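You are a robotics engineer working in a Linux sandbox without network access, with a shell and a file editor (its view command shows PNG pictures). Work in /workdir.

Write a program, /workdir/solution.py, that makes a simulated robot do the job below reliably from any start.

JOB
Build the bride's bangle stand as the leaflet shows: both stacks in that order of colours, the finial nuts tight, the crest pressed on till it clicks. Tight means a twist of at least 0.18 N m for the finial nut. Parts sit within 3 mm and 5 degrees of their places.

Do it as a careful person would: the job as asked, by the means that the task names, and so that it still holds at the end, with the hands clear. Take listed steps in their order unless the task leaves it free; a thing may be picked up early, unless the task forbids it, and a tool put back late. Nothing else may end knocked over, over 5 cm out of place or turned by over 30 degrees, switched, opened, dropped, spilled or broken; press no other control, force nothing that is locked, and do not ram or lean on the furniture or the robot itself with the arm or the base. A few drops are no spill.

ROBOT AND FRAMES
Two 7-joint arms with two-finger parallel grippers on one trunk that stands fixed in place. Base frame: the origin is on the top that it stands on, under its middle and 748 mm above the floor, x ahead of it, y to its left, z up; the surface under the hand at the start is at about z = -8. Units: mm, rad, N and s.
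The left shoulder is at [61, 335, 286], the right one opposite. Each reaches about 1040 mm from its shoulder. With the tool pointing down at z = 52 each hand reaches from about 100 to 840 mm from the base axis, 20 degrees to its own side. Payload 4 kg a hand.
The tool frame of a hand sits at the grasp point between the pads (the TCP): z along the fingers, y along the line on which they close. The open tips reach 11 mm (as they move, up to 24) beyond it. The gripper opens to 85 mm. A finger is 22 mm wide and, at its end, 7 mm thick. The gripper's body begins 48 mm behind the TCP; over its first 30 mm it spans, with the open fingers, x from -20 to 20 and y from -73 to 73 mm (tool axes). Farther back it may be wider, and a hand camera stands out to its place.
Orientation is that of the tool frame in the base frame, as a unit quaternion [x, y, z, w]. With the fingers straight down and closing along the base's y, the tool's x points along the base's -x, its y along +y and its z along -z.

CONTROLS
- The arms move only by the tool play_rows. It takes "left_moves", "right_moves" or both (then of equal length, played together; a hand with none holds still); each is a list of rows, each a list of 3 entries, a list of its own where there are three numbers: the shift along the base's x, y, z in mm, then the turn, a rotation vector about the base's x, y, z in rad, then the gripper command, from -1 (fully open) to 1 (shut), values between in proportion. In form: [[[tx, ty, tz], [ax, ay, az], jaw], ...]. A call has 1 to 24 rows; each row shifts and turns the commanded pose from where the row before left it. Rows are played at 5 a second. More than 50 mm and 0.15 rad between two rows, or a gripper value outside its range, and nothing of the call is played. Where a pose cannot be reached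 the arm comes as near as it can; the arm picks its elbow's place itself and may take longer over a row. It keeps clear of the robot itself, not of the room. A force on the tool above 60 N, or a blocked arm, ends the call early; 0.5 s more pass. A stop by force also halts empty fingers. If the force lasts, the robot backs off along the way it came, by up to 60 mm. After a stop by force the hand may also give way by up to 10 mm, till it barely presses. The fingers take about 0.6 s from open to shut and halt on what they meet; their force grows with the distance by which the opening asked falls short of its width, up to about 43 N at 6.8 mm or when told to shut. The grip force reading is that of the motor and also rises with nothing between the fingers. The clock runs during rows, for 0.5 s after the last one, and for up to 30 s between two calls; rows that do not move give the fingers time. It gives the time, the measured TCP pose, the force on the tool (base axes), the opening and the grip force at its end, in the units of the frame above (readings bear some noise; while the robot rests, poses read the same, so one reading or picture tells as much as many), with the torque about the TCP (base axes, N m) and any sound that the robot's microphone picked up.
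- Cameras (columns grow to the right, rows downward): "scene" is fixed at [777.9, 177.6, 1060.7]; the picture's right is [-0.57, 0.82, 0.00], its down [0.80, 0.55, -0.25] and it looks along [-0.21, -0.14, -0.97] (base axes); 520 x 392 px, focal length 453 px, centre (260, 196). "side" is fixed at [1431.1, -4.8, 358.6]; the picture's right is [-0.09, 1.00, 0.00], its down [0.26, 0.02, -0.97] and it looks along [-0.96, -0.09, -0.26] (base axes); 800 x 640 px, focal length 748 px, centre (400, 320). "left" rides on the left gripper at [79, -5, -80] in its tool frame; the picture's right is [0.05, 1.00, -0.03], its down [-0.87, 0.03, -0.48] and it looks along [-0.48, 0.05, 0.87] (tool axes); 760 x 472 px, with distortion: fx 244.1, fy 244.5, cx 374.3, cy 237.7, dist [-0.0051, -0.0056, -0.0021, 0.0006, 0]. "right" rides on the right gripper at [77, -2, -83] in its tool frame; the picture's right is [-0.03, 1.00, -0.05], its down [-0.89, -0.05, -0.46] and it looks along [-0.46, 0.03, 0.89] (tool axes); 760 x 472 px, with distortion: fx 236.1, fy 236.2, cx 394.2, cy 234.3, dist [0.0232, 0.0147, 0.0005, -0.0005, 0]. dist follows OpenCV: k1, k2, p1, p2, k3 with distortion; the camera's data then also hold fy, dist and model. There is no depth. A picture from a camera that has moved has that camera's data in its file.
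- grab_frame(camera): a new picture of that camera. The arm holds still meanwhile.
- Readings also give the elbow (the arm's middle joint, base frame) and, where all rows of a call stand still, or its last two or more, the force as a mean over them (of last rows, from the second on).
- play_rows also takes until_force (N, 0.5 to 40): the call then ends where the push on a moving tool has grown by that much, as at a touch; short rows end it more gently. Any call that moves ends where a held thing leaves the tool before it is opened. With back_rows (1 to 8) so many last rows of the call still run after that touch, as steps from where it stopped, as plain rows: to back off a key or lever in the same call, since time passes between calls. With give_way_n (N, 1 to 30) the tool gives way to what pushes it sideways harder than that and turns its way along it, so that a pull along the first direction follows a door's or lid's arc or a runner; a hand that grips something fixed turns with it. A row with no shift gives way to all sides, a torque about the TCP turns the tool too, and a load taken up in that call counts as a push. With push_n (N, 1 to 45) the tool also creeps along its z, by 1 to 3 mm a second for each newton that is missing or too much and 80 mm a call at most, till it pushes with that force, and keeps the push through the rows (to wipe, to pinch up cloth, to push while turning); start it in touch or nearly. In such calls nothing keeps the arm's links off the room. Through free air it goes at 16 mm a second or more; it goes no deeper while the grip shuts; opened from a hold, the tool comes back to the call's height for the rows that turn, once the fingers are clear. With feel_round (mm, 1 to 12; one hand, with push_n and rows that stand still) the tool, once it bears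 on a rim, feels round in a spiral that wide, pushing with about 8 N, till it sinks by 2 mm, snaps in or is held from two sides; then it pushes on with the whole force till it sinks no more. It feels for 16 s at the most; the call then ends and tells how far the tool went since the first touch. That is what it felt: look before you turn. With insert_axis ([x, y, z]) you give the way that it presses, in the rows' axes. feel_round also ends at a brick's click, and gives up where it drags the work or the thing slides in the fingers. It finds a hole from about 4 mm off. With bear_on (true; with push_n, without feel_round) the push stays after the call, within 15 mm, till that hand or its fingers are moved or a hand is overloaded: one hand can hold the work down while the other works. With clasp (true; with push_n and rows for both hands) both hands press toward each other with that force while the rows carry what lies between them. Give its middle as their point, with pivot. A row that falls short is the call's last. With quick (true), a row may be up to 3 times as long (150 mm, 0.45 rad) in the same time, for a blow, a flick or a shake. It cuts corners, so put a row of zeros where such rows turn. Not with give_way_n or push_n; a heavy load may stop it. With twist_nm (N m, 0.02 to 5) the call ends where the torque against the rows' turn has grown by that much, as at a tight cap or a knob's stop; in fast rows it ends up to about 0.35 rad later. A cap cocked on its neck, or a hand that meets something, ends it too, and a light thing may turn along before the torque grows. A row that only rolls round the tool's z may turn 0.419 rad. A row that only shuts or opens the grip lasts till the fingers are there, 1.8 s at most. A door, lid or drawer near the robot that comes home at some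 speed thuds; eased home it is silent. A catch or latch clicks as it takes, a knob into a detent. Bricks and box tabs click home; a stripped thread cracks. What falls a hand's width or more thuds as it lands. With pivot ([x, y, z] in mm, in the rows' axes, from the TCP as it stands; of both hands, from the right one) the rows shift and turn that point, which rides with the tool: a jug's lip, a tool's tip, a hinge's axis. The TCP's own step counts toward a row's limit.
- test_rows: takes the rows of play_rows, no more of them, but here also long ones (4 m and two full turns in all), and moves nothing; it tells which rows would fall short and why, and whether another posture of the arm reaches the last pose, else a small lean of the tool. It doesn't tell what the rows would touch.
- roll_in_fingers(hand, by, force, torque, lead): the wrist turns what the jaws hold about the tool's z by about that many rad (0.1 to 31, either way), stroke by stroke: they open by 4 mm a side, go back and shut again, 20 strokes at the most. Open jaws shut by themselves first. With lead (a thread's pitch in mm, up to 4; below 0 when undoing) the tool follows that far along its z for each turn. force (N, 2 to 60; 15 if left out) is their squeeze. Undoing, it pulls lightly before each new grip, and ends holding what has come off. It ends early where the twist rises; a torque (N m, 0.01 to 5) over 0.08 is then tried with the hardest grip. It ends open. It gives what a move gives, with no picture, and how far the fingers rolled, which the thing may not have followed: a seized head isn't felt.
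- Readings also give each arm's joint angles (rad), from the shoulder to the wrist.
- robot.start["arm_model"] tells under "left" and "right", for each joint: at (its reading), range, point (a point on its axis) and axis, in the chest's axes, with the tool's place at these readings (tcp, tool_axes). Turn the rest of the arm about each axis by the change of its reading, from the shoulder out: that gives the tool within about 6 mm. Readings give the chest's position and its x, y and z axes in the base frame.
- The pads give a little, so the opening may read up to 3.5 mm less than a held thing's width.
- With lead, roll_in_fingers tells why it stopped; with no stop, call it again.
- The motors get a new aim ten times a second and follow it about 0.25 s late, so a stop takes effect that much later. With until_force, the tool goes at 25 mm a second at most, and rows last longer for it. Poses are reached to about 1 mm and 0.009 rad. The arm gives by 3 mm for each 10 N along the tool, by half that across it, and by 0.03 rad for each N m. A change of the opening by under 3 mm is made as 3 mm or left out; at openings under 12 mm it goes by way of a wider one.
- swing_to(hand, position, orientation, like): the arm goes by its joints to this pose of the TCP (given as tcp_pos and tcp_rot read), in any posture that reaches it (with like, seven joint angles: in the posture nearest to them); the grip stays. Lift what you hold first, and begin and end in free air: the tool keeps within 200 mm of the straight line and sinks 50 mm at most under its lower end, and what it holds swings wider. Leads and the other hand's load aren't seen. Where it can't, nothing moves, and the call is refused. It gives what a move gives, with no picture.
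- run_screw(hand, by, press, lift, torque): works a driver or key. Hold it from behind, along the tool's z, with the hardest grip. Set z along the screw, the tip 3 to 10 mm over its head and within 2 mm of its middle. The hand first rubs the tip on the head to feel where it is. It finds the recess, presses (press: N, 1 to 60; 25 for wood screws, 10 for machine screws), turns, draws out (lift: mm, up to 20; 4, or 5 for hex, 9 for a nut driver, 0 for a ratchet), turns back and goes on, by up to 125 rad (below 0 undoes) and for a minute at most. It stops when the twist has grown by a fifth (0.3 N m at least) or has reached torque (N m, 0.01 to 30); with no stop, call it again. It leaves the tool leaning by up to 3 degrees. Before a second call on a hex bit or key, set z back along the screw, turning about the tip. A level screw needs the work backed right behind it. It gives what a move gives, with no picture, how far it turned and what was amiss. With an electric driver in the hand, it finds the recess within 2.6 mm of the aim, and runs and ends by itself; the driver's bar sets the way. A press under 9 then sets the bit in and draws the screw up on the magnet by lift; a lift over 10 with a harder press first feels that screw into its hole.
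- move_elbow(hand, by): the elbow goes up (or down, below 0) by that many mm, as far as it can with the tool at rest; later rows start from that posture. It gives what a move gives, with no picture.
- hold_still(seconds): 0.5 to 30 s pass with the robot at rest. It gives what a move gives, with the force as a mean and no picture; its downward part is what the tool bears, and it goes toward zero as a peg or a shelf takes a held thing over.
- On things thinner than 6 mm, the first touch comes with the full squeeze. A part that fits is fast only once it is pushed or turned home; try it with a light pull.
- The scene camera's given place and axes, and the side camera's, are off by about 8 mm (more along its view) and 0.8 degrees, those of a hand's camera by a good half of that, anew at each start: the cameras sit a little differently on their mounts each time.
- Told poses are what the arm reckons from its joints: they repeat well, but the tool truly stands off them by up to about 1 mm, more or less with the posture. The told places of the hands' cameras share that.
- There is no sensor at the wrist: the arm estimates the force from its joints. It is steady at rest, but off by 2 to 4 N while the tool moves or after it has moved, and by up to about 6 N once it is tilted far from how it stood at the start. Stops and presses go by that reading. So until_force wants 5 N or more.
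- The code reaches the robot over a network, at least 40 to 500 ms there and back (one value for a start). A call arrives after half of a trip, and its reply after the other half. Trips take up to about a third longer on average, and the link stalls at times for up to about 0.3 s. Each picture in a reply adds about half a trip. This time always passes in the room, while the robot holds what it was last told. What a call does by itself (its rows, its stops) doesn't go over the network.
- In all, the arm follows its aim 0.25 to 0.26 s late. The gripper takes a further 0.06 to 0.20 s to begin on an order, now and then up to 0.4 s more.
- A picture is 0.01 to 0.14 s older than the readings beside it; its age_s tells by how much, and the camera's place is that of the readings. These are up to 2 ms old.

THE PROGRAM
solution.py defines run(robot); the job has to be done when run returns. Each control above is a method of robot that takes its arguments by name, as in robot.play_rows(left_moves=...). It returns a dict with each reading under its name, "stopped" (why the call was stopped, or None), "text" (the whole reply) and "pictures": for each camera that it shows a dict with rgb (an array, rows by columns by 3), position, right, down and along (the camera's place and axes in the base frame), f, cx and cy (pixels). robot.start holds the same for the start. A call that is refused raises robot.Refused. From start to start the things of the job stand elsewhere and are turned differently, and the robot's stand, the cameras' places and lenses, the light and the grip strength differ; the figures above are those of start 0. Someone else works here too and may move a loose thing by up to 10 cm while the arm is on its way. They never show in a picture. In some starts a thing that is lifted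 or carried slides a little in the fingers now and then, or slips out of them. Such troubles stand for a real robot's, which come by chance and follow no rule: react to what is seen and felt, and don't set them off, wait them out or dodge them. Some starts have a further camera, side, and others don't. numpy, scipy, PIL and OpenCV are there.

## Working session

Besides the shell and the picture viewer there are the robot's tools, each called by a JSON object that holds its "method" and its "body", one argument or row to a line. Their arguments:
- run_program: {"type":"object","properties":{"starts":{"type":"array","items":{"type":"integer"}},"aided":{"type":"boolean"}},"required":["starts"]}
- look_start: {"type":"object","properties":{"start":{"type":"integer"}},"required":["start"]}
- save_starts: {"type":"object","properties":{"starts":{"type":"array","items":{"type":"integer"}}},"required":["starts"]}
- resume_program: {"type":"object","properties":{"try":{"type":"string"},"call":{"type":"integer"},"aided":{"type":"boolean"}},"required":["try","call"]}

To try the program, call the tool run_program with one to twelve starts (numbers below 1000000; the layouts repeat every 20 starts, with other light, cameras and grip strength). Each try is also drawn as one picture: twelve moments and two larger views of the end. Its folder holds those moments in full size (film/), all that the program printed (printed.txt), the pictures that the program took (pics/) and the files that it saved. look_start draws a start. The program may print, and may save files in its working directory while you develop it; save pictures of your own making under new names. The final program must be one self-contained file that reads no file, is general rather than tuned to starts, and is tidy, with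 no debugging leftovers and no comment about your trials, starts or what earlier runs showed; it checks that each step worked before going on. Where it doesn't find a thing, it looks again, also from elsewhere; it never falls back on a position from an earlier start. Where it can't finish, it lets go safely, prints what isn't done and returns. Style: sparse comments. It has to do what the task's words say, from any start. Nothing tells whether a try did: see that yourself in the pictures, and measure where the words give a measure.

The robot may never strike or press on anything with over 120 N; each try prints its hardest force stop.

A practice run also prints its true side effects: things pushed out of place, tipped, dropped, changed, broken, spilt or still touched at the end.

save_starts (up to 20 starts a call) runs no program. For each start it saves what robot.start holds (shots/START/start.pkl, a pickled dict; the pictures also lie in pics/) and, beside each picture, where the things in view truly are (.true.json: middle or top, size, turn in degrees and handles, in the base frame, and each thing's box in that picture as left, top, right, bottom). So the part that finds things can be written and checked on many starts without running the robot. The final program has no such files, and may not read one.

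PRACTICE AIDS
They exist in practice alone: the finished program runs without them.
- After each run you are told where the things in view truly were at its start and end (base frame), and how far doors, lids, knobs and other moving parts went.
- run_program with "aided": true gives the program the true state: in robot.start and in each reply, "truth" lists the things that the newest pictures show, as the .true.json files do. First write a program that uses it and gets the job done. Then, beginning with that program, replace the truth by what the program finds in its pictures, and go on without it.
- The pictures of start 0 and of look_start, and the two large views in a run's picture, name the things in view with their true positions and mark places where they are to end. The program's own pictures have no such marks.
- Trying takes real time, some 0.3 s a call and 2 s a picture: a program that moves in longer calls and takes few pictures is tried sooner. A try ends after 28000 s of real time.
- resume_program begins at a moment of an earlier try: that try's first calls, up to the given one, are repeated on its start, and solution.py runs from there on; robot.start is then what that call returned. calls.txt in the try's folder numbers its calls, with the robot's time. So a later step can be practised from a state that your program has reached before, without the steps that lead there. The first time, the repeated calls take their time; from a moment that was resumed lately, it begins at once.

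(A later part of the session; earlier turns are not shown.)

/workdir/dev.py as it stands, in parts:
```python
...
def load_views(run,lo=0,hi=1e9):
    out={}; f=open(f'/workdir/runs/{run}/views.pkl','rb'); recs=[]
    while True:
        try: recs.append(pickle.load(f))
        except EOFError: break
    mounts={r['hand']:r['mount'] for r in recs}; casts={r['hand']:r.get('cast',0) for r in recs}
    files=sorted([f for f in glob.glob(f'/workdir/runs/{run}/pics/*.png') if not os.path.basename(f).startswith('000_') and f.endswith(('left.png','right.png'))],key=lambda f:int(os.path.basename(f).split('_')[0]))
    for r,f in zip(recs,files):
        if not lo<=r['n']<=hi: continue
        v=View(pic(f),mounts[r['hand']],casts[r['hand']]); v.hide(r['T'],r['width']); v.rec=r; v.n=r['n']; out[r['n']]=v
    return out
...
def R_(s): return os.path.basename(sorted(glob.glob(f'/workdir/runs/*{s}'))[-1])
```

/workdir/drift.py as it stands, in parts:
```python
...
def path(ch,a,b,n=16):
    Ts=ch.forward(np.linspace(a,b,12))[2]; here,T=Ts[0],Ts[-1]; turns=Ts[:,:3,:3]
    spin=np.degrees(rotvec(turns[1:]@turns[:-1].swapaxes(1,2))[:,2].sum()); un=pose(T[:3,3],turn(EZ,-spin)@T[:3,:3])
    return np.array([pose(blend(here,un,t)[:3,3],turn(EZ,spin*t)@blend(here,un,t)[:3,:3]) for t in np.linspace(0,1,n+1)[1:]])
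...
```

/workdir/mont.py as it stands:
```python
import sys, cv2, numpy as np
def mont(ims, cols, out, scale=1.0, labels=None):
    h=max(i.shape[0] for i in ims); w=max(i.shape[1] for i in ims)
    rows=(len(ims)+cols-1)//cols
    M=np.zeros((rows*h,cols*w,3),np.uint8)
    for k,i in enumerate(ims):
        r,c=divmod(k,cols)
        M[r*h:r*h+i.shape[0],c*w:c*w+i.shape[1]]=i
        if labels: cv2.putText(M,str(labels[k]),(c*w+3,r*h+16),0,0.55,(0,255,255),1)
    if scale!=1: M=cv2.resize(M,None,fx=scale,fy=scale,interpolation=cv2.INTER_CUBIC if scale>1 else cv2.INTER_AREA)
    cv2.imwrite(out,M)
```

{"method": "run_program", "body": {
  "starts": [50,51,52,53,54,55,56,57,58,59]
}}

```text
start 50: the program ran to its end; ended at 1490 s after 894 calls; force stops 0; side effects: none; picture: runs/015_start50/film.png
truly, at the start (base frame, mm): bangle stand base middle [478.0, 26.0, 62.0], turned 61.0 degrees; velvet roll middle [458.0, -336.0, 51.0], turned -114.0 degrees; bridal kada middle [541.0, -225.0, 13.0], turned -8.0 degrees; bridal bangle middle [656.0, -285.0, 11.0], turned 140.0 degrees; bridal bangle middle [630.0, -127.0, 11.0], turned -66.0 degrees; bridal bangle middle [527.0, 403.0, 11.0], turned 22.0 degrees; bridal bangle middle [548.0, -326.0, 11.0], turned 125.0 degrees; bridal kada middle [635.0, -207.0, 13.0], turned 157.0 degrees; velvet roll middle [435.0, 254.0, 51.0], turned -15.0 degrees; bridal kada middle [542.0, -142.0, 13.0], turned -45.0 degrees; bridal bangle middle [543.0, 233.0, 12.0], turned 162.0 degrees; bridal bangle middle [645.0, 420.0, 11.0], turned -111.0 degrees; bridal bangle middle [616.0, 332.0, 11.0], turned -93.0 degrees; bridal bangle middle [650.0, 199.0, 12.0], turned 100.0 degrees; bridal kada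 middle [509.0, 324.0, 13.0], turned -55.0 degrees; cross bar middle [415.0, 365.0, 18.0], turned 89.0 degrees
truly, at the end (base frame, mm): bangle stand base middle [479.0, 29.0, 62.0], turned 58.0 degrees; velvet roll middle [505.0, 70.0, 62.0], turned -76.0 degrees; bridal kada middle [507.0, 71.0, 24.0], turned 51.0 degrees; bridal bangle middle [454.0, -14.0, 39.0], turned 167.0 degrees; bridal bangle middle [453.0, -15.0, 52.0], turned -50.0 degrees; bridal bangle middle [505.0, 71.0, 65.0], turned -22.0 degrees; bridal bangle middle [506.0, 72.0, 39.0], turned 170.0 degrees; bridal kada middle [505.0, 70.0, 94.0], turned -176.0 degrees; velvet roll middle [452.0, -14.0, 62.0], turned -47.0 degrees; bridal kada middle [452.0, -15.0, 24.0], turned -29.0 degrees; bridal bangle middle [451.0, -14.0, 79.0], turned 129.0 degrees; bridal bangle middle [506.0, 71.0, 52.0], turned -161.0 degrees; bridal bangle middle [453.0, -14.0, 65.0], turned -139.0 degrees; bridal bangle middle [505.0, 71.0, 79.0], turned 99.0 degrees; bridal kada middle [452.0, -14.0, 94.0], turned -102.0 degrees; cross bar middle [479.0, 29.0, 113.0], turned 58.0 degrees
509 Trouble: there is no room to grasp the finial nut
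823 Slipped: the crest slipped out of the fingers
The bangle stand is built.

start 51: the program ran to its end; ended at 1490 s after 861 calls; force stops 0; side effects: none; picture: runs/015_start51/film.png
truly, at the start (base frame, mm): bangle stand base middle [456.0, 72.0, 63.0], turned -148.0 degrees; velvet roll middle [492.0, -385.0, 51.0], turned -85.0 degrees; bridal kada middle [562.0, -238.0, 10.0], turned 60.0 degrees; bridal bangle middle [677.0, -309.0, 9.0], turned -83.0 degrees; bridal bangle middle [641.0, -122.0, 8.0], turned -172.0 degrees; bridal bangle middle [518.0, -157.0, 8.0], turned 130.0 degrees; bridal bangle middle [592.0, 433.0, 10.0], turned 75.0 degrees; bridal kada middle [648.0, -228.0, 10.0], turned 57.0 degrees; velvet roll middle [358.0, 177.0, 51.0], turned 48.0 degrees; bridal kada middle [584.0, -309.0, 10.0], turned -170.0 degrees; bridal bangle middle [484.0, 229.0, 10.0], turned 109.0 degrees; bridal bangle middle [446.0, 426.0, 9.0], turned -80.0 degrees; bridal bangle middle [556.0, 346.0, 9.0], turned -76.0 degrees; bridal bangle middle [590.0, 281.0, 10.0], turned -87.0 degrees; bridal kada middle [475.0, 314.0, 11.0], turned -71.0 degrees; cross bar middle [345.0, 330.0, 16.0], turned -90.0 degrees
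truly, at the end (base frame, mm): bangle stand base middle [456.0, 72.0, 63.0], turned -149.0 degrees; velvet roll middle [502.0, 100.0, 62.0], turned -39.0 degrees; bridal kada middle [410.0, 45.0, 22.0], turned 105.0 degrees; bridal bangle middle [502.0, 100.0, 80.0], turned -37.0 degrees; bridal bangle middle [503.0, 100.0, 52.0], turned -141.0 degrees; bridal bangle middle [411.0, 44.0, 66.0], turned 162.0 degrees; bridal bangle middle [411.0, 44.0, 80.0], turned 31.0 degrees; bridal kada middle [501.0, 99.0, 22.0], turned 106.0 degrees; velvet roll middle [412.0, 44.0, 62.0], turned 36.0 degrees; bridal kada middle [501.0, 101.0, 97.0], turned -126.0 degrees; bridal bangle middle [411.0, 45.0, 38.0], turned 81.0 degrees; bridal bangle middle [413.0, 44.0, 52.0], turned -138.0 degrees; bridal bangle middle [502.0, 100.0, 66.0], turned -104.0 degrees; bridal bangle middle [502.0, 100.0, 38.0], turned -115.0 degrees; bridal kada middle [411.0, 45.0, 97.0], turned -113.0 degrees; cross bar middle [457.0, 72.0, 116.0], turned -148.0 degrees
457 Slipped: the gold bangle slipped out of the fingers
The bangle stand is built.

start 52: the program ran to its end; ended at 1510 s after 890 calls; force stops 0; side effects: none; picture: runs/015_start52/film.png
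truly, at the start (base frame, mm): bangle stand base middle [462.0, 79.0, 62.0], turned 140.0 degrees; velvet roll middle [78.0, -116.0, 50.0], turned 147.0 degrees; bridal kada middle [124.0, -204.0, 11.0], turned -153.0 degrees; bridal bangle middle [290.0, -249.0, 10.0], turned 140.0 degrees; bridal bangle middle [688.0, 193.0, 9.0], turned 14.0 degrees; bridal bangle middle [198.0, -287.0, 9.0], turned 29.0 degrees; bridal bangle middle [204.0, -150.0, 10.0], turned -10.0 degrees; bridal kada middle [247.0, -71.0, 11.0], turned -8.0 degrees; velvet roll middle [568.0, 168.0, 50.0], turned 23.0 degrees; bridal kada middle [851.0, 123.0, 11.0], turned -127.0 degrees; bridal bangle middle [782.0, 74.0, 10.0], turned -135.0 degrees; bridal bangle middle [789.0, 182.0, 9.0], turned -48.0 degrees; bridal bangle middle [628.0, 97.0, 9.0], turned 11.0 degrees; bridal bangle middle [697.0, 37.0, 10.0], turned -137.0 degrees; bridal kada middle [336.0, -195.0, 11.0], turned 145.0 degrees; cross bar middle [692.0, 261.0, 15.0], turned -150.0 degrees
truly, at the end (base frame, mm): bangle stand base middle [465.0, 88.0, 62.0], turned 140.0 degrees; velvet roll middle [425.0, 121.0, 62.0], turned -176.0 degrees; bridal kada middle [425.0, 120.0, 95.0], turned -147.0 degrees; bridal bangle middle [425.0, 120.0, 79.0], turned 176.0 degrees; bridal bangle middle [505.0, 57.0, 52.0], turned 6.0 degrees; bridal bangle middle [424.0, 121.0, 65.0], turned 73.0 degrees; bridal bangle middle [505.0, 56.0, 79.0], turned 61.0 degrees; bridal kada middle [425.0, 121.0, 23.0], turned 15.0 degrees; velvet roll middle [505.0, 55.0, 62.0], turned 13.0 degrees; bridal kada middle [503.0, 54.0, 23.0], turned 114.0 degrees; bridal bangle middle [424.0, 120.0, 38.0], turned 128.0 degrees; bridal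 bangle middle [424.0, 122.0, 52.0], turned -144.0 degrees; bridal bangle middle [504.0, 57.0, 65.0], turned 16.0 degrees; bridal bangle middle [503.0, 55.0, 38.0], turned -88.0 degrees; bridal kada middle [505.0, 55.0, 95.0], turned -179.0 degrees; cross bar middle [465.0, 88.0, 114.0], turned 140.0 degrees
312 NoWay: no clear way for the left arm
350 Slipped: the red bangle slipped out of the fingers
762 Trouble: there is no room to grasp the crest
800 Slipped: the crest slipped out of the fingers
849 Trouble: the fingers met something beside the crest
858 Trouble: the fingers met something beside the crest
The bangle stand is built.

start 53: the program ran to its end; ended at 1852 s after 1052 calls; force stops 0; side effects: none; picture: runs/015_start53/film.png
truly, at the start (base frame, mm): bangle stand base middle [473.0, 52.0, 62.0], turned 9.0 degrees; velvet roll middle [459.0, -299.0, 50.0], turned 51.0 degrees; bridal kada middle [587.0, 475.0, 12.0], turned -40.0 degrees; bridal bangle middle [646.0, -306.0, 10.0], turned -32.0 degrees; bridal bangle middle [563.0, -124.0, 10.0], turned 74.0 degrees; bridal bangle middle [457.0, 371.0, 11.0], turned 115.0 degrees; bridal bangle middle [550.0, -327.0, 10.0], turned 126.0 degrees; bridal kada middle [639.0, -236.0, 12.0], turned 85.0 degrees; velvet roll middle [298.0, 227.0, 42.0], turned 161.0 degrees; bridal kada middle [602.0, 265.0, 12.0], turned -125.0 degrees; bridal bangle middle [505.0, 261.0, 11.0], turned 46.0 degrees; bridal bangle middle [606.0, 338.0, 11.0], turned -151.0 degrees; bridal bangle middle [637.0, -135.0, 10.0], turned -97.0 degrees; bridal bangle middle [564.0, -233.0, 10.0], turned -160.0 degrees; bridal kada middle [505.0, 422.0, 12.0], turned 122.0 degrees; cross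 bar middle [386.0, 376.0, 17.0], turned 95.0 degrees
truly, at the end (base frame, mm): bangle stand base middle [472.0, 51.0, 62.0], turned 9.0 degrees; velvet roll middle [522.0, 58.0, 62.0], turned 91.0 degrees; bridal kada middle [522.0, 57.0, 94.0], turned -91.0 degrees; bridal bangle middle [522.0, 58.0, 79.0], turned 8.0 degrees; bridal bangle middle [424.0, 43.0, 52.0], turned 76.0 degrees; bridal bangle middle [423.0, 43.0, 65.0], turned 63.0 degrees; bridal bangle middle [421.0, 42.0, 79.0], turned 165.0 degrees; bridal kada middle [422.0, 43.0, 23.0], turned 108.0 degrees; velvet roll middle [422.0, 43.0, 62.0], turned -125.0 degrees; bridal kada middle [520.0, 59.0, 23.0], turned -145.0 degrees; bridal bangle middle [423.0, 44.0, 39.0], turned 1.0 degrees; bridal bangle middle [523.0, 58.0, 52.0], turned 174.0 degrees; bridal bangle middle [522.0, 57.0, 65.0], turned -86.0 degrees; bridal bangle middle [523.0, 58.0, 39.0], turned -154.0 degrees; bridal kada middle [423.0, 43.0, 94.0], turned 71.0 degrees; cross bar middle [472.0, 50.0, 113.0], turned 9.0 degrees
600 Trouble: the finial nut does not sit in its place
607 Trouble: the finial nut is not where it was
983 Trouble: there is no room to grasp the crest
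The bangle stand is built.

start 54: the program ran to its end; ended at 1782 s after 918 calls; force stops 0; side effects: none; picture: runs/015_start54/film.png
truly, at the start (base frame, mm): bangle stand base middle [440.0, -51.0, 57.0], turned -116.0 degrees; velvet roll middle [702.0, -269.0, 45.0], turned -102.0 degrees; bridal kada middle [676.0, -131.0, 7.0], turned -112.0 degrees; bridal bangle middle [808.0, -87.0, 5.0], turned 180.0 degrees; bridal bangle middle [394.0, 215.0, 6.0], turned -116.0 degrees; bridal bangle middle [679.0, 7.0, 5.0], turned -90.0 degrees; bridal bangle middle [804.0, -197.0, 5.0], turned 43.0 degrees; bridal kada middle [316.0, 258.0, 8.0], turned -158.0 degrees; velvet roll middle [248.0, 62.0, 46.0], turned 159.0 degrees; bridal kada middle [236.0, 368.0, 6.0], turned 26.0 degrees; bridal bangle middle [353.0, 91.0, 3.0], turned 119.0 degrees; bridal bangle middle [225.0, 209.0, 6.0], turned 15.0 degrees; bridal bangle middle [741.0, -54.0, 5.0], turned 144.0 degrees; bridal bangle middle [579.0, -86.0, 5.0], turned 85.0 degrees; bridal kada middle [156.0, 199.0, 8.0], turned -90.0 degrees; cross bar middle [152.0, 132.0, 13.0], turned -36.0 degrees
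truly, at the end (base frame, mm): bangle stand base middle [440.0, -51.0, 57.0], turned -117.0 degrees; velvet roll middle [463.0, -6.0, 56.0], turned -69.0 degrees; bridal kada middle [417.0, -96.0, 18.0], turned -139.0 degrees; bridal bangle middle [417.0, -96.0, 73.0], turned -73.0 degrees; bridal bangle middle [418.0, -96.0, 47.0], turned -142.0 degrees; bridal bangle middle [464.0, -6.0, 60.0], turned -27.0 degrees; bridal bangle middle [462.0, -6.0, 73.0], turned -29.0 degrees; bridal kada middle [464.0, -7.0, 18.0], turned -170.0 degrees; velvet roll middle [417.0, -97.0, 56.0], turned 162.0 degrees; bridal kada middle [462.0, -6.0, 89.0], turned -74.0 degrees; bridal bangle middle [463.0, -7.0, 33.0], turned 122.0 degrees; bridal bangle middle [462.0, -7.0, 47.0], turned -36.0 degrees; bridal bangle middle [416.0, -97.0, 60.0], turned 72.0 degrees; bridal bangle middle [418.0, -97.0, 33.0], turned 87.0 degrees; bridal kada middle [417.0, -96.0, 89.0], turned -161.0 degrees; cross bar middle [440.0, -51.0, 108.0], turned 62.0 degrees
435 Slipped: the gold bangle slipped out of the fingers
673 Slipped: the finial nut slipped out of the fingers
674 Trouble: the right arm was stopped: stopped in row 1 (right hand): the held thing left th
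The bangle stand is built.

start 55: the program ran to its end; ended at 1496 s after 837 calls; force stops 0; side effects: none; picture: runs/015_start55/film.png
truly, at the start (base frame, mm): bangle stand base middle [377.0, -9.0, 60.0], turned -166.0 degrees; velvet roll middle [609.0, -311.0, 48.0], turned -149.0 degrees; bridal kada middle [664.0, -190.0, 9.0], turned 73.0 degrees; bridal bangle middle [734.0, -197.0, 8.0], turned -137.0 degrees; bridal bangle middle [610.0, -24.0, 0.0], turned 148.0 degrees; bridal bangle middle [598.0, -154.0, 7.0], turned -126.0 degrees; bridal bangle middle [703.0, -320.0, 8.0], turned -145.0 degrees; bridal kada middle [761.0, -273.0, 9.0], turned -44.0 degrees; velvet roll middle [112.0, 142.0, 40.0], turned 33.0 degrees; bridal kada middle [323.0, 427.0, 7.0], turned 14.0 degrees; bridal bangle middle [321.0, 187.0, 8.0], turned 56.0 degrees; bridal bangle middle [240.0, 306.0, 7.0], turned -173.0 degrees; bridal bangle middle [372.0, 281.0, 7.0], turned 152.0 degrees; bridal bangle middle [442.0, 186.0, 5.0], turned -94.0 degrees; bridal kada middle [283.0, 250.0, 9.0], turned 22.0 degrees; cross bar middle [176.0, 207.0, 13.0], turned -51.0 degrees
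truly, at the end (base frame, mm): bangle stand base middle [378.0, -8.0, 60.0], turned -166.0 degrees; velvet roll middle [328.0, -20.0, 59.0], turned -104.0 degrees; bridal kada middle [329.0, -21.0, 20.0], turned 56.0 degrees; bridal bangle middle [328.0, -20.0, 76.0], turned 177.0 degrees; bridal bangle middle [327.0, -20.0, 49.0], turned 162.0 degrees; bridal bangle middle [329.0, -20.0, 63.0], turned -82.0 degrees; bridal bangle middle [427.0, 3.0, 76.0], turned -101.0 degrees; bridal kada middle [328.0, -20.0, 92.0], turned 75.0 degrees; velvet roll middle [427.0, 4.0, 59.0], turned -14.0 degrees; bridal kada middle [428.0, 4.0, 92.0], turned 29.0 degrees; bridal bangle middle [328.0, -19.0, 36.0], turned 40.0 degrees; bridal bangle middle [427.0, 3.0, 49.0], turned 142.0 degrees; bridal bangle middle [427.0, 4.0, 63.0], turned -180.0 degrees; bridal bangle middle [427.0, 4.0, 36.0], turned -83.0 degrees; bridal kada middle [427.0, 4.0, 20.0], turned 42.0 degrees; cross bar middle [377.0, -8.0, 111.0], turned -166.0 degrees
94 NoWay: no clear way for the right arm
127 NoWay: no clear way for the right arm
131 NoWay: no clear way for the right arm
135 NoWay: no clear way for the right arm
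139 NoWay: no clear way for the right arm
144 NoWay: no clear way for the right arm
509 NoWay: swing_to was refused: it found no way there; nothing moved
The bangle stand is built.

start 56: the program ran to its end; ended at 1482 s after 901 calls; force stops 0; side effects: none; picture: runs/015_start56/film.png
truly, at the start (base frame, mm): bangle stand base middle [487.0, -58.0, 66.0], turned -149.0 degrees; velvet roll middle [380.0, -424.0, 54.0], turned 123.0 degrees; bridal kada middle [507.0, -306.0, 16.0], turned 170.0 degrees; bridal bangle middle [583.0, -444.0, 14.0], turned -96.0 degrees; bridal bangle middle [590.0, -238.0, 14.0], turned 54.0 degrees; bridal bangle middle [583.0, 325.0, 14.0], turned -53.0 degrees; bridal bangle middle [494.0, -396.0, 14.0], turned -77.0 degrees; bridal kada middle [626.0, -300.0, 16.0], turned 59.0 degrees; velvet roll middle [349.0, 193.0, 47.0], turned -178.0 degrees; bridal kada middle [660.0, 324.0, 16.0], turned 134.0 degrees; bridal bangle middle [575.0, 133.0, 15.0], turned 59.0 degrees; bridal bangle middle [487.0, -222.0, 14.0], turned -108.0 degrees; bridal bangle middle [648.0, 229.0, 14.0], turned -146.0 degrees; bridal bangle middle [671.0, 149.0, 15.0], turned 134.0 degrees; bridal kada middle [537.0, 251.0, 16.0], turned 153.0 degrees; cross bar middle [450.0, 260.0, 20.0], turned 97.0 degrees
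truly, at the end (base frame, mm): bangle stand base middle [489.0, -57.0, 66.0], turned -149.0 degrees; velvet roll middle [532.0, -30.0, 65.0], turned 169.0 degrees; bridal kada middle [443.0, -82.0, 27.0], turned -160.0 degrees; bridal bangle middle [532.0, -30.0, 82.0], turned -51.0 degrees; bridal bangle middle [531.0, -30.0, 56.0], turned 84.0 degrees; bridal bangle middle [533.0, -29.0, 69.0], turned -96.0 degrees; bridal bangle middle [446.0, -83.0, 42.0], turned -46.0 degrees; bridal kada middle [532.0, -28.0, 27.0], turned 92.0 degrees; velvet roll middle [445.0, -82.0, 65.0], turned 151.0 degrees; bridal kada middle [531.0, -30.0, 98.0], turned 68.0 degrees; bridal bangle middle [532.0, -30.0, 42.0], turned 43.0 degrees; bridal bangle middle [444.0, -83.0, 56.0], turned -92.0 degrees; bridal bangle middle [446.0, -80.0, 69.0], turned 177.0 degrees; bridal bangle middle [445.0, -83.0, 82.0], turned 119.0 degrees; bridal kada middle [444.0, -83.0, 98.0], turned 108.0 degrees; cross bar middle [489.0, -56.0, 117.0], turned 31.0 degrees
313 Trouble: the fingers did not close on the green bangle
319 Trouble: the green bangle is not where it was
527 NoWay: swing_to was refused: it found no way there; nothing moved
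529 NoWay: swing_to was refused: it found no way there; nothing moved
531 NoWay: swing_to was refused: it found no way there; nothing moved
664 Slipped: the finial nut slipped out of the fingers
832 Slipped: the crest slipped out of the fingers
The bangle stand is built.

start 57: the program ran to its end; ended at 1383 s after 812 calls; force stops 0; side effects: none; picture: runs/015_start57/film.png
truly, at the start (base frame, mm): bangle stand base middle [434.0, -170.0, 61.0], turned 73.0 degrees; velvet roll middle [263.0, -515.0, 48.0], turned 30.0 degrees; bridal kada middle [454.0, -467.0, 8.0], turned 15.0 degrees; bridal bangle middle [479.0, -364.0, 6.0], turned -120.0 degrees; bridal bangle middle [550.0, -319.0, -2.0], turned -75.0 degrees; bridal bangle middle [647.0, 216.0, 6.0], turned -47.0 degrees; bridal bangle middle [374.0, -538.0, 6.0], turned -125.0 degrees; bridal kada middle [533.0, -474.0, 8.0], turned -77.0 degrees; velvet roll middle [416.0, 45.0, 49.0], turned -143.0 degrees; bridal kada middle [517.0, 89.0, 8.0], turned -100.0 degrees; bridal bangle middle [480.0, 20.0, 7.0], turned -15.0 degrees; bridal bangle middle [481.0, -562.0, 6.0], turned 30.0 degrees; bridal bangle middle [604.0, 84.0, 6.0], turned -73.0 degrees; bridal bangle middle [585.0, 13.0, 7.0], turned -117.0 degrees; bridal kada middle [522.0, 202.0, 8.0], turned 30.0 degrees; cross bar middle [433.0, 224.0, 13.0], turned -119.0 degrees
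truly, at the end (base frame, mm): bangle stand base middle [433.0, -169.0, 61.0], turned 72.0 degrees; velvet roll middle [450.0, -119.0, 60.0], turned 20.0 degrees; bridal kada middle [417.0, -220.0, 20.0], turned 56.0 degrees; bridal bangle middle [415.0, -220.0, 36.0], turned -91.0 degrees; bridal bangle middle [416.0, -219.0, 50.0], turned -48.0 degrees; bridal bangle middle [451.0, -117.0, 64.0], turned -83.0 degrees; bridal bangle middle [449.0, -118.0, 78.0], turned -37.0 degrees; bridal kada middle [451.0, -118.0, 20.0], turned -50.0 degrees; velvet roll middle [416.0, -220.0, 60.0], turned 125.0 degrees; bridal kada middle [415.0, -220.0, 95.0], turned -134.0 degrees; bridal bangle middle [451.0, -119.0, 36.0], turned -23.0 degrees; bridal bangle middle [451.0, -118.0, 50.0], turned 88.0 degrees; bridal bangle middle [417.0, -220.0, 64.0], turned -102.0 degrees; bridal bangle middle [416.0, -220.0, 78.0], turned -150.0 degrees; bridal kada middle [449.0, -118.0, 95.0], turned -4.0 degrees; cross bar middle [433.0, -169.0, 115.0], turned -109.0 degrees
751 NoWay: swing_to was refused: it found no way there; nothing moved
The bangle stand is built.

start 58: the program ran to its end; ended at 1771 s after 942 calls; force stops 0; side effects: none; picture: runs/015_start58/film.png
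truly, at the start (base frame, mm): bangle stand base middle [477.0, -18.0, 66.0], turned -158.0 degrees; velvet roll middle [498.0, -436.0, 54.0], turned -11.0 degrees; bridal kada middle [579.0, -310.0, 15.0], turned 28.0 degrees; bridal bangle middle [681.0, -332.0, 13.0], turned 17.0 degrees; bridal bangle middle [555.0, 265.0, 13.0], turned -10.0 degrees; bridal bangle middle [553.0, 399.0, 13.0], turned -111.0 degrees; bridal bangle middle [615.0, -376.0, 13.0], turned -115.0 degrees; bridal kada middle [487.0, -243.0, 15.0], turned -89.0 degrees; velvet roll middle [328.0, 98.0, 54.0], turned 92.0 degrees; bridal kada middle [361.0, 302.0, 15.0], turned -158.0 degrees; bridal bangle middle [640.0, -274.0, 13.0], turned -52.0 degrees; bridal bangle middle [404.0, 142.0, 13.0], turned -138.0 degrees; bridal bangle middle [606.0, -190.0, 13.0], turned -168.0 degrees; bridal bangle middle [582.0, 152.0, 14.0], turned 28.0 degrees; bridal kada middle [426.0, 239.0, 15.0], turned -111.0 degrees; cross bar middle [305.0, 271.0, 19.0], turned -70.0 degrees
truly, at the end (base frame, mm): bangle stand base middle [476.0, -10.0, 66.0], turned -162.0 degrees; velvet roll middle [525.0, 5.0, 65.0], turned 36.0 degrees; bridal kada middle [524.0, 4.0, 26.0], turned 60.0 degrees; bridal bangle middle [428.0, -26.0, 82.0], turned 50.0 degrees; bridal bangle middle [523.0, 5.0, 55.0], turned -39.0 degrees; bridal bangle middle [524.0, 6.0, 69.0], turned 178.0 degrees; bridal bangle middle [524.0, 7.0, 82.0], turned -97.0 degrees; bridal kada middle [427.0, -26.0, 26.0], turned -32.0 degrees; velvet roll middle [428.0, -27.0, 65.0], turned 79.0 degrees; bridal kada middle [524.0, 5.0, 98.0], turned -95.0 degrees; bridal bangle middle [428.0, -27.0, 42.0], turned -18.0 degrees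; bridal bangle middle [427.0, -26.0, 55.0], turned -167.0 degrees; bridal bangle middle [427.0, -27.0, 69.0], turned -153.0 degrees; bridal bangle middle [524.0, 6.0, 42.0], turned -2.0 degrees; bridal kada middle [427.0, -26.0, 98.0], turned 177.0 degrees; cross bar middle [476.0, -10.0, 117.0], turned -163.0 degrees
398 Slipped: the red bangle slipped out of the fingers
576 Trouble: the finial nut does not sit in its place
The bangle stand is built.

start 59: the program ran to its end; ended at 1480 s after 929 calls; force stops 0; side effects: none; picture: runs/015_start59/film.png
truly, at the start (base frame, mm): bangle stand base middle [442.0, 91.0, 68.0], turned -177.0 degrees; velvet roll middle [470.0, -308.0, 55.0], turned 27.0 degrees; bridal kada middle [529.0, -263.0, 14.0], turned -108.0 degrees; bridal bangle middle [659.0, -308.0, 13.0], turned -121.0 degrees; bridal bangle middle [632.0, -63.0, 9.0], turned -47.0 degrees; bridal bangle middle [538.0, -137.0, 12.0], turned 30.0 degrees; bridal bangle middle [590.0, 426.0, 13.0], turned 155.0 degrees; bridal kada middle [652.0, -211.0, 14.0], turned 68.0 degrees; velvet roll middle [366.0, 206.0, 55.0], turned -5.0 degrees; bridal kada middle [602.0, 256.0, 14.0], turned 164.0 degrees; bridal bangle middle [485.0, 226.0, 13.0], turned 147.0 degrees; bridal bangle middle [458.0, 385.0, 12.0], turned 25.0 degrees; bridal bangle middle [577.0, 342.0, 12.0], turned 9.0 degrees; bridal bangle middle [544.0, -361.0, 13.0], turned 179.0 degrees; bridal kada middle [511.0, 308.0, 14.0], turned 59.0 degrees; cross bar middle [346.0, 321.0, 18.0], turned 121.0 degrees
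truly, at the end (base frame, mm): bangle stand base middle [442.0, 86.0, 68.0], turned 178.0 degrees; velvet roll middle [496.0, 83.0, 67.0], turned 69.0 degrees; bridal kada middle [389.0, 88.0, 26.0], turned -126.0 degrees; bridal bangle middle [387.0, 89.0, 86.0], turned -78.0 degrees; bridal bangle middle [495.0, 84.0, 57.0], turned -35.0 degrees; bridal bangle middle [387.0, 87.0, 71.0], turned 59.0 degrees; bridal bangle middle [495.0, 84.0, 43.0], turned 109.0 degrees; bridal kada middle [495.0, 82.0, 26.0], turned 111.0 degrees; velvet roll middle [388.0, 89.0, 67.0], turned -22.0 degrees; bridal kada middle [496.0, 84.0, 102.0], turned 132.0 degrees; bridal bangle middle [389.0, 87.0, 43.0], turned 128.0 degrees; bridal bangle middle [389.0, 87.0, 57.0], turned -22.0 degrees; bridal bangle middle [497.0, 83.0, 71.0], turned -23.0 degrees; bridal bangle middle [494.0, 84.0, 86.0], turned -138.0 degrees; bridal kada middle [386.0, 88.0, 102.0], turned 27.0 degrees; cross bar middle [442.0, 87.0, 122.0], turned -2.0 degrees
199 Trouble: the red bangle is not where it was
301 Trouble: the white bangle is not where it was
834 Trouble: the fingers met something beside the crest
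869 Trouble: there is no room to grasp the crest
The bangle stand is built.
```

```bash
cd /workdir && cp -r src bak/src3 && ls runs/015_start50 | grep -v ck_ ; ls runs/015_start50/film; for n in 50 51 52 53 54 55 56 57 58 59; do echo "== $n: $(grep -c 'hardest press' runs/015_start$n/replies.txt) hits; heard: $(grep HEARD runs/015_start$n/log.txt | sed 's/ [0-9]*s [0-9]*r\] *HEARD//' | tr '\n' ' ' | cut -c1-300)"; grep -A1 ' twist' runs/015_start$n/log.txt | awk '/twist/{printf "%s ", $5} !/twist/{print ""}' | grep -v '^$'; done
```

```text
calls.txt
film
film.png
log.txt
pics
printed.txt
replies.txt
solution.py
views.pkl
00_0s.png
01_47s.png
02_86s.png
03_166s.png
04_239s.png
05_367s.png
06_504s.png
07_726s.png
08_866s.png
09_1069s.png
10_1264s.png
11_1490s.png
== 50: 0 hits; heard: [886 snap 
roll_in_fingers 
0.06 0.2 0.25 0.21 0.13 0.0 0.09 0.21 0.4 
roll_in_fingers 
-0.12 0.01 -0.02 0.15 0.12 0.1 0.0 -0.06 0.29 0.4 
== 51: 0 hits; heard: [853 snap 
roll_in_fingers 
0.14 0.12 0.24 0.16 0.36 0.61 
roll_in_fingers 
0.12 0.13 0.07 0.26 0.16 0.02 0.28 0.38 
== 52: 0 hits; heard: [882 snap 
roll_in_fingers 
-0.07 -0.01 0.04 0.03 0.05 0.13 0.03 0.03 0.15 0.05 0.19 0.11 0.22 0.21 0.27 0.25 0.25 0.33 0.36 0.34 
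roll_in_fingers 
0.1 0.27 0.27 0.23 0.1 0.41 0.46 
== 53: 0 hits; heard: [562 thud [1044 snap 
roll_in_fingers 
0.01 0.12 0.2 0.2 0.26 0.27 0.4 
roll_in_fingers 
0.11 0.08 0.17 0.32 0.29 0.27 
== 54: 0 hits; heard: [910 snap 
roll_in_fingers 
0.1 0.19 0.2 0.24 0.16 0.22 0.42 
roll_in_fingers 
0.12 0.08 0.17 0.29 0.23 0.69 
== 55: 0 hits; heard: [830 snap 
roll_in_fingers 
0.21 0.17 0.26 0.07 0.36 0.24 
roll_in_fingers 
0.15 0.05 0.03 0.22 0.32 0.28 
== 56: 0 hits; heard: [893 snap 
roll_in_fingers 
0.1 0.38 0.14 0.23 0.42 0.36 
roll_in_fingers 
0.23 0.19 0.37 0.5 0.4 0.26 
== 57: 0 hits; heard: [804 snap 
roll_in_fingers 
0.13 0.18 0.3 0.31 0.24 0.22 -0.01 0.21 0.5 
roll_in_fingers 
0.1 0.16 0.21 0.33 0.32 0.38 
== 58: 0 hits; heard: [540 thud [934 snap 
roll_in_fingers 
0.21 0.38 0.16 0.1 -0.17 0.15 0.21 0.28 0.28 
roll_in_fingers 
0.12 0.41 0.34 0.18 0.12 -0.07 0.19 0.38 
== 59: 0 hits; heard: [921 snap 
roll_in_fingers 
0.27 0.43 0.35 0.04 0.43 0.1 0.32 0.3 
roll_in_fingers 
0.33 0.42 0.29 0.32 0.22 0.14 0.19 -0.06 -0.14 0.14 0.26 -0.02 0.03 -0.05 0.35 0.09 0.23 0.38 0.37 0.32 
```

View /workdir/runs/015_start52/film.png

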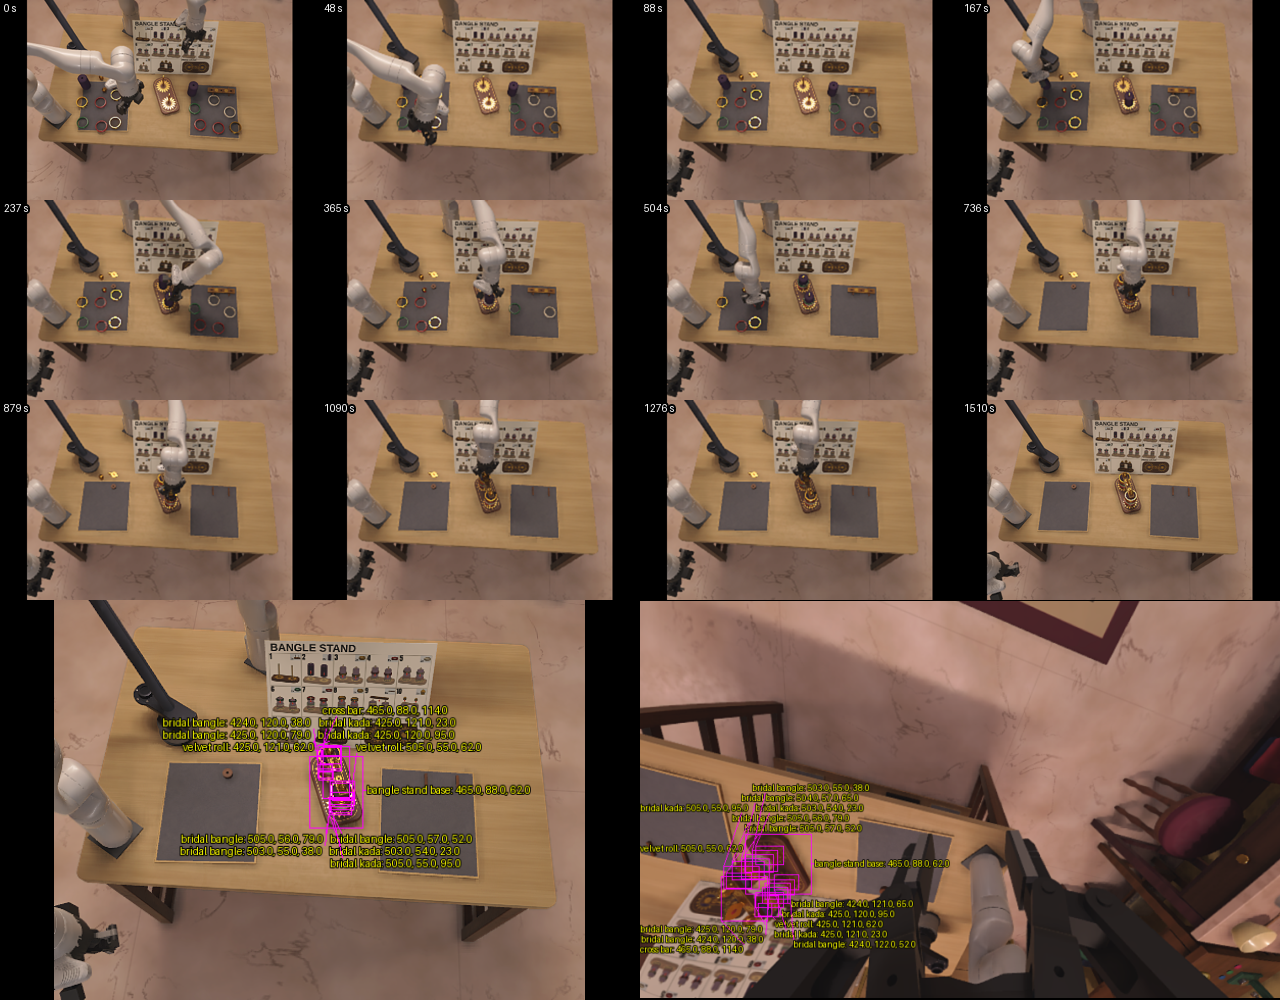

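```bash
cd /workdir && cat dev.py | head -60; ls runs/015_start50/pics | tail -4; cat > last.py <<'EOF'
from dev import *
import glob,sys
def last(run):
    L=[]; f=open(f'runs/{run}/views.pkl','rb') if os.path.exists(f'runs/{run}/views.pkl') else None
    p=sorted(glob.glob(f'runs/{run}/pics/*.png'),key=lambda s:int(os.path.basename(s).split('_')[0]))[-1]
    im=cv2.imread(p); cv2.putText(im,run,(5,20),0,0.7,(0,255,255),2); return im
ims=[last(R_('start'+r)) for r in sys.argv[1:]]
while len(ims)%2: ims.append(ims[0]*0)
cv2.imwrite('v/a.png',np.vstack([np.hstack(ims[i:i+2]) for i in range(0,len(ims),2)]))
EOF
python3 last.py 50 51 52 53 54 55
```

```text
import glob, json, pickle, sys, os, time
import numpy as np, cv2
np.set_printoptions(precision=2,suppress=True,linewidth=200)
from mont import mont
for _f in sorted(glob.glob('/workdir/src/[a-y]_*.py')):
    exec(compile(open(_f).read(),_f,'exec'))
def pic(path):
    d=json.load(open(path[:-4]+'.json')); d['rgb']=cv2.imread(path)[...,::-1]; return d
def start(s): return pickle.load(open(f'/workdir/shots/{s}/start.pkl','rb'))
def truth(s):
    th={}
    for f in glob.glob(f'/workdir/shots/{s%20}/pics/*.true.json'):
        for t in json.load(open(f))['things']: th[(t['name'],tuple(t['centre']))]=t
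    return list(th.values())
def bgr(a): return np.ascontiguousarray(np.clip(a,0,255).astype(np.uint8)[...,::-1])
def load_views(run,lo=0,hi=1e9):
    out={}; f=open(f'/workdir/runs/{run}/views.pkl','rb'); recs=[]
    while True:
        try: recs.append(pickle.load(f))
        except EOFError: break
    mounts={r['hand']:r['mount'] for r in recs}; casts={r['hand']:r.get('cast',0) for r in recs}
    files=sorted([f for f in glob.glob(f'/workdir/runs/{run}/pics/*.png') if not os.path.basename(f).startswith('000_') and f.endswith(('left.png','right.png'))],key=lambda f:int(os.path.basename(f).split('_')[0]))
    for r,f in zip(recs,files):
        if not lo<=r['n']<=hi: continue
        v=View(pic(f),mounts[r['hand']],casts[r['hand']]); v.hide(r['T'],r['width']); v.rec=r; v.n=r['n']; out[r['n']]=v
    return out
def facing(v,p,half,k,gamma=.8,up=EZ):
    F=frame(p,np.array(p)-v.eye,np.cross(np.array(p)-v.eye,up))
    u,w=np.meshgrid(*[np.arange(-half,half,1/k)]*2)
    px=v.project(apply(F,np.stack([u,w,0*u],-1))).astype(np.float32)
    return bgr(255*(cv2.remap(v.rgb,px,None,cv2.INTER_CUBIC)/255)**gamma)
def ortho(v,F,ur,vr,k,step=10,gamma=.7):
    u,w=np.meshgrid(np.arange(*ur,1/k),np.arange(vr[1],vr[0],-1/k))
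    im=cv2.remap(v.rgb,v.project(apply(F,np.stack([u,w,0*u],-1))).astype(np.float32),None,cv2.INTER_CUBIC); im=bgr(255*(im/255)**gamma)
    if step:
      for a in range(-500,500,step):
        for b in range(-500,500,step): cv2.circle(im,(int((a-ur[0])*k),int((vr[1]-b)*k)),1,(0,0,255) if a*b==0 else (0,255,0),-1)
    return im
def overlay(v,things,p=None,half=40,size=300,others=(),gamma=.75):
    if p is None: b=things[0].body.bounds; p=apply(things[0].T,(b.low+b.high)/2)
    k=size/2/half; im=facing(v,p,half,k,gamma)[:size,:size].copy(); F=frame(p,np.array(p)-v.eye,np.cross(np.array(p)-v.eye,EZ))
    for t in things:
        P=apply(inv(F),apply(t.T,outline(t,v,others,400)[0])); d=norm(np.array(p)-v.eye)
        for q in (P[:,:2]*d/(d+P[:,2:])+half)*k: cv2.circle(im,tuple(np.round(q*8).astype(int).tolist()),5,(255,255,0),-1,cv2.LINE_AA,3)
    return im
def draw_plan(plan,things):
    im=bgr(255*(plan.rgb/255)**.8)
    for t in things:
        if t.kind=='table': continue
        for so in t.body.solids: cv2.polylines(im,[cv2.convexHull(np.round(plan.project(apply(t.T,so.corners()))*8).astype(np.int32))],True,(255,255,0),1,cv2.LINE_AA,3)
        if t.kind not in('robot','tray','easel','rest'): cv2.putText(im,t.kind[:2] if t.kind in COLOURS else t.kind,tuple((plan.project(t.middle)+([-8,4] if t.kind in COLOURS else [8,-8])).astype(int).tolist()),0,.4,(255,255,255),1)
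    return im
def scene_of(run,f='scene.pkl'): return load_scene(Scene([(60,330),(60,-330)]),pickle.load(open(f'/workdir/runs/{run}/{f}','rb')))
def table_pic(S,V,step=1.2,w=1000,h=470):
    P=Plan(V,S.level+16,*AREA,step,S.of('leaflet','robot')); im=draw_plan(P,S.things)
    x=S.leaflet.T[:2,0]; y=np.array([x[1],-x[0]]); c=P.project(np.mean([t.p for t in S.of('tray')],0))-y*20; w,h=int(w/step),int(h/step)
    return cv2.warpAffine(im,np.column_stack([-x,y,c+x*w/2-y*h/2]),(w,h),flags=cv2.INTER_LINEAR|cv2.WARP_INVERSE_MAP)
def ck(run,k=0):
    f=sorted(glob.glob(f'/workdir/runs/{run}/ck_{k}_*.pkl'))[0]; d=pickle.load(open(f,'rb'))
    return load_scene(Scene([(60,330),(60,-330)]),d['scene']),d
943_right.json
943_right.png
952_right.json
952_right.png
```

View /workdir/v/a.png

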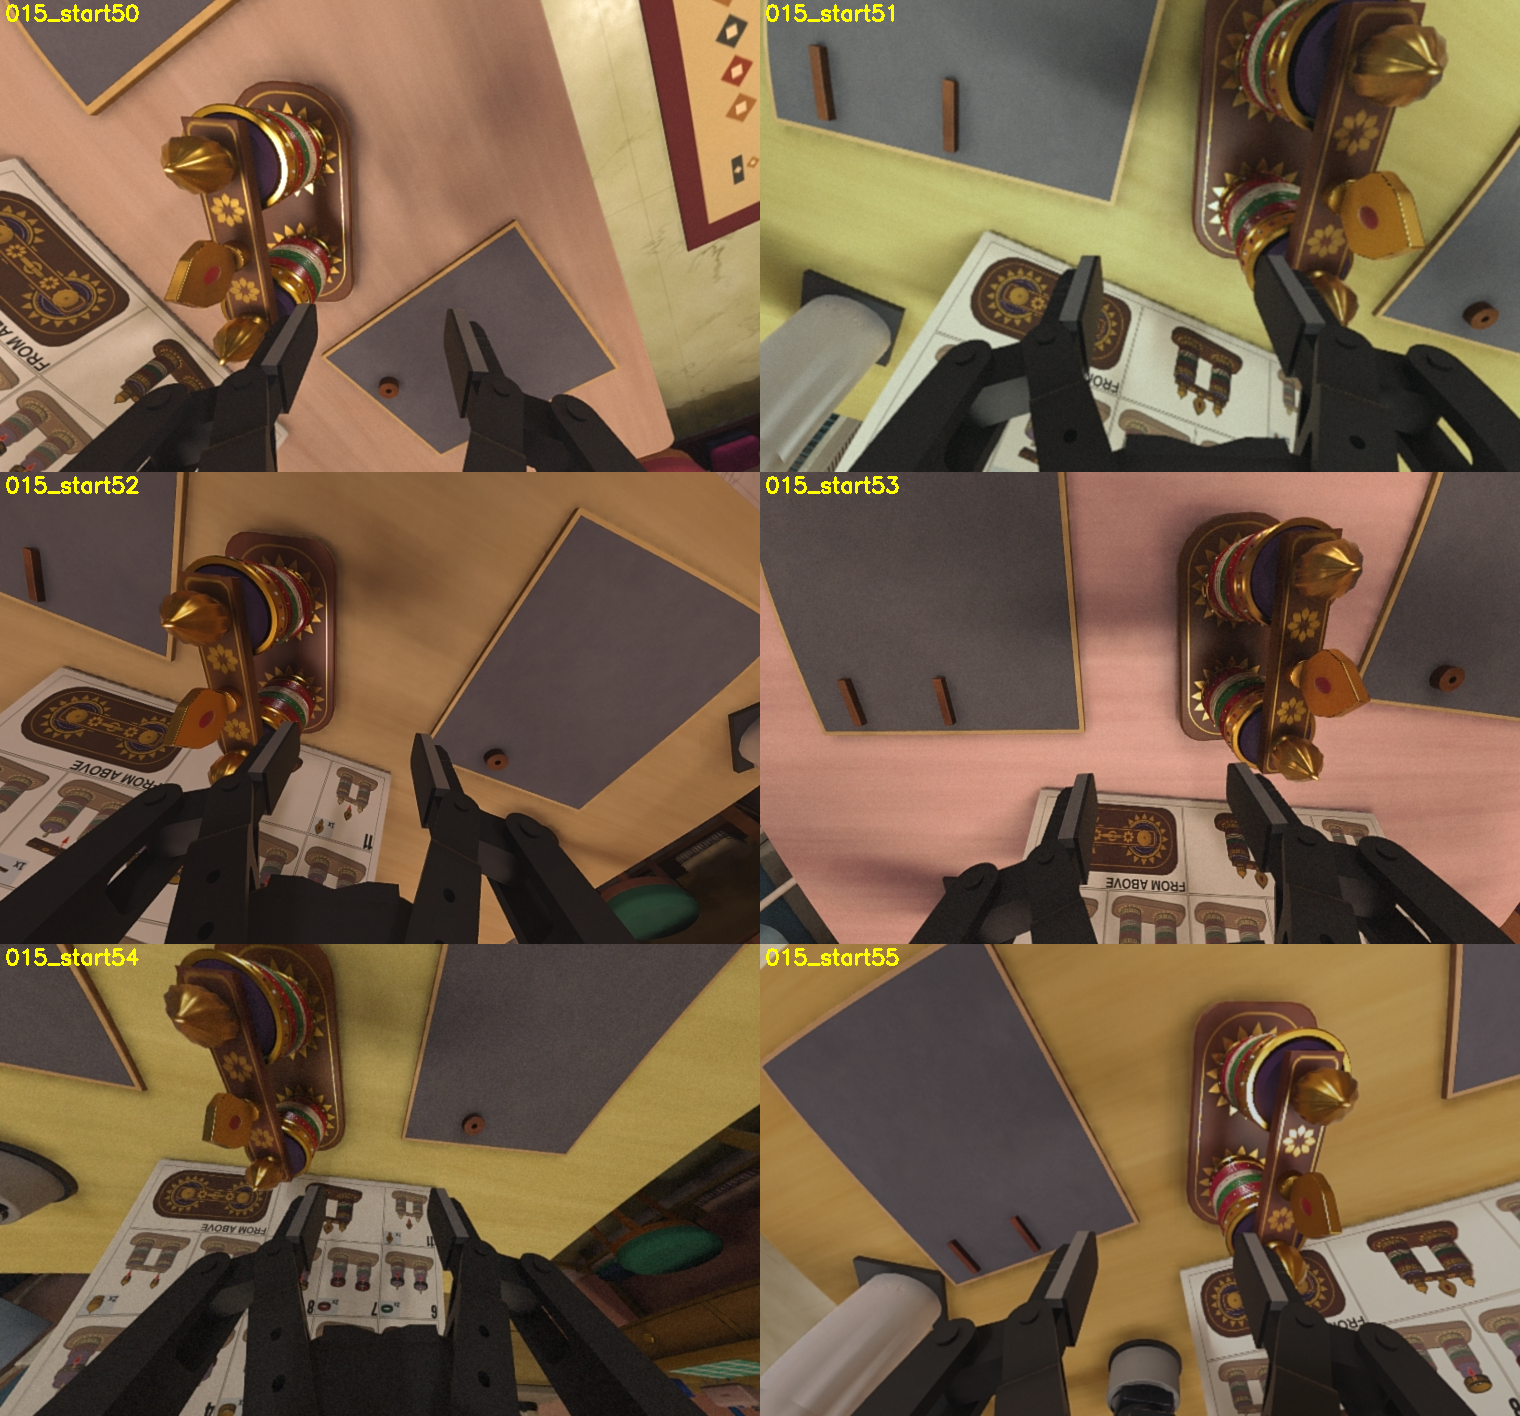

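```bash
cd /workdir; cat src/d_zparts.py | head -60
```

```text
# ---------------------------------------------------------------- the kit, at unit size (mm)

GROUND = ("table", "tray")
COLOURS = ("gold", "red", "white", "green")
PAIRS = ("gold", "gold", "red", "red", "white", "green")
NAMES = {"roll": "velvet roll", "bar": "cross bar", "nut": "finial nut", "crest": "crest",
         **{colour: f"{colour} bangle" for colour in COLOURS}}
RING_HEIGHT = {"gold": 16.8, "red": 13.8, "white": 13.2, "green": 13.2}
RING_RADIUS, ROLL_RADIUS, ROLL_LENGTH = 28.7, 23.6, 94.2
PLATE_TOP, POST_OFFSET, POST_TOP = 19.6, 50.5, 132.6
BAR_HALF = np.array([69.5, 13.1, 4.7])
BAR_TOP = PLATE_TOP + ROLL_LENGTH + 2 * BAR_HALF[2]
NUT_RADIUS, NUT_BELLY, NUT_HEIGHT = 12.3, 14.0, 34.3
PIN_LENGTH, COLLAR_RADIUS, COLLAR_HEIGHT, CREST_HEIGHT = 8.4, 8.3, 8.4, 47.5
LEAF_HALF, LEAF_WIDEST = np.array([17.0, 2.5]), 22.5
HOLDER_HEIGHT = 9.4
TRAY_HALF, TRAY_HEIGHT = np.array([138.0, 120.0]), 8.0
LEAFLET_HALF, LEAFLET_SLOPE, LEAFLET_MIDDLE = np.array([210.0, 150.0]), 60.0, 135.0
LEAFLET_ICONS = [(28, 110), (109, 110), (190, 110), (-132, 22), (-52, 22), (28, 22)]


def rectangle(x, y, corner=0.0):
    a = np.linspace(0, np.pi / 2, 7 if corner else 1)
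    quarter = np.column_stack([x - corner + corner * np.cos(a), y - corner + corner * np.sin(a)])
    return np.vstack([quarter, quarter[::-1] * [-1, 1], -quarter, quarter[::-1] * [1, -1]])


def rosette(centre, petals, root, widest, half_width, tip):
    petal = np.array([(root, 0, 0), (widest, -half_width, 0), (tip, 0, 0), (widest, half_width, 0)])
    return [petal @ turn(EZ, 360 * i / petals) + centre for i in range(petals)]


def make_kit(s):
    """The parts' bodies at size s."""
    def lathe(profile, steps, x=0.0):
        return Lathe(s * np.array(profile), (s * x, 0, 0), steps)

    def tube(inner, outer, height, bevel_r, bevel_z):
        h = height / 2
        return lathe([(inner, -h), (outer - bevel_r, -h), (outer, bevel_z - h), (outer, h - bevel_z),
                      (outer - bevel_r, h), (inner, h)], 48)

    def drawn(lines, normal=EZ):
        return [drawn_line(s * line, normal) for line in lines]

    kit = {colour: Body(tube(25.1, RING_RADIUS, height, 0.8, 0.8)) for colour, height in RING_HEIGHT.items()}
    kit["roll"] = Body(tube(4.6, ROLL_RADIUS, ROLL_LENGTH, 5.0, 4.0))
    posts = (-POST_OFFSET, POST_OFFSET)
    post = [(0, PLATE_TOP), (3.65, PLATE_TOP), (3.65, POST_TOP - 1), (2.7, POST_TOP), (0, POST_TOP)]
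    kit["base"] = Body(Prism(s * rectangle(102, 48.5, 39), s * 5, s * (PLATE_TOP - 1)),
                       *[lathe(post, 16, x) for x in posts],
                       lines=drawn([p for x in posts for p in rosette((x, 0, PLATE_TOP), 16, 10.5, 27.5, 5.2, 39)]))
    x, y, z = BAR_HALF
    holes = [circle(16) * r + (at, 0, z) for at, r in ((-POST_OFFSET, 4.5), (0, 3.6), (POST_OFFSET, 4.5))]
    flowers = [p for at in posts for p in rosette((at / 2, 0, z), 8, 2.4, 6.4, 2.2, 9.6)]
    inlay = [np.insert(rectangle(x - inset, y - inset, 7 - inset), 2, z, 1) for inset in (1.5, 2.9)]
    kit["bar"] = Body(Prism(s * rectangle(x, y), -s * z, s * z),
                      lines=drawn(holes * 4 + flowers + inlay) + drawn([hole * [1, 1, -1] for hole in holes] * 2, -EZ))
    kit["nut"] = Body(lathe([(0, 10), (3.6, 10), (3.6, 0), (10.4, 0), (10.4, 2.8), (8.5, 4.8), (NUT_RADIUS, 9),
                             (NUT_RADIUS, 18.8), (2.3, 29.5), (0, NUT_HEIGHT)], 24))
```

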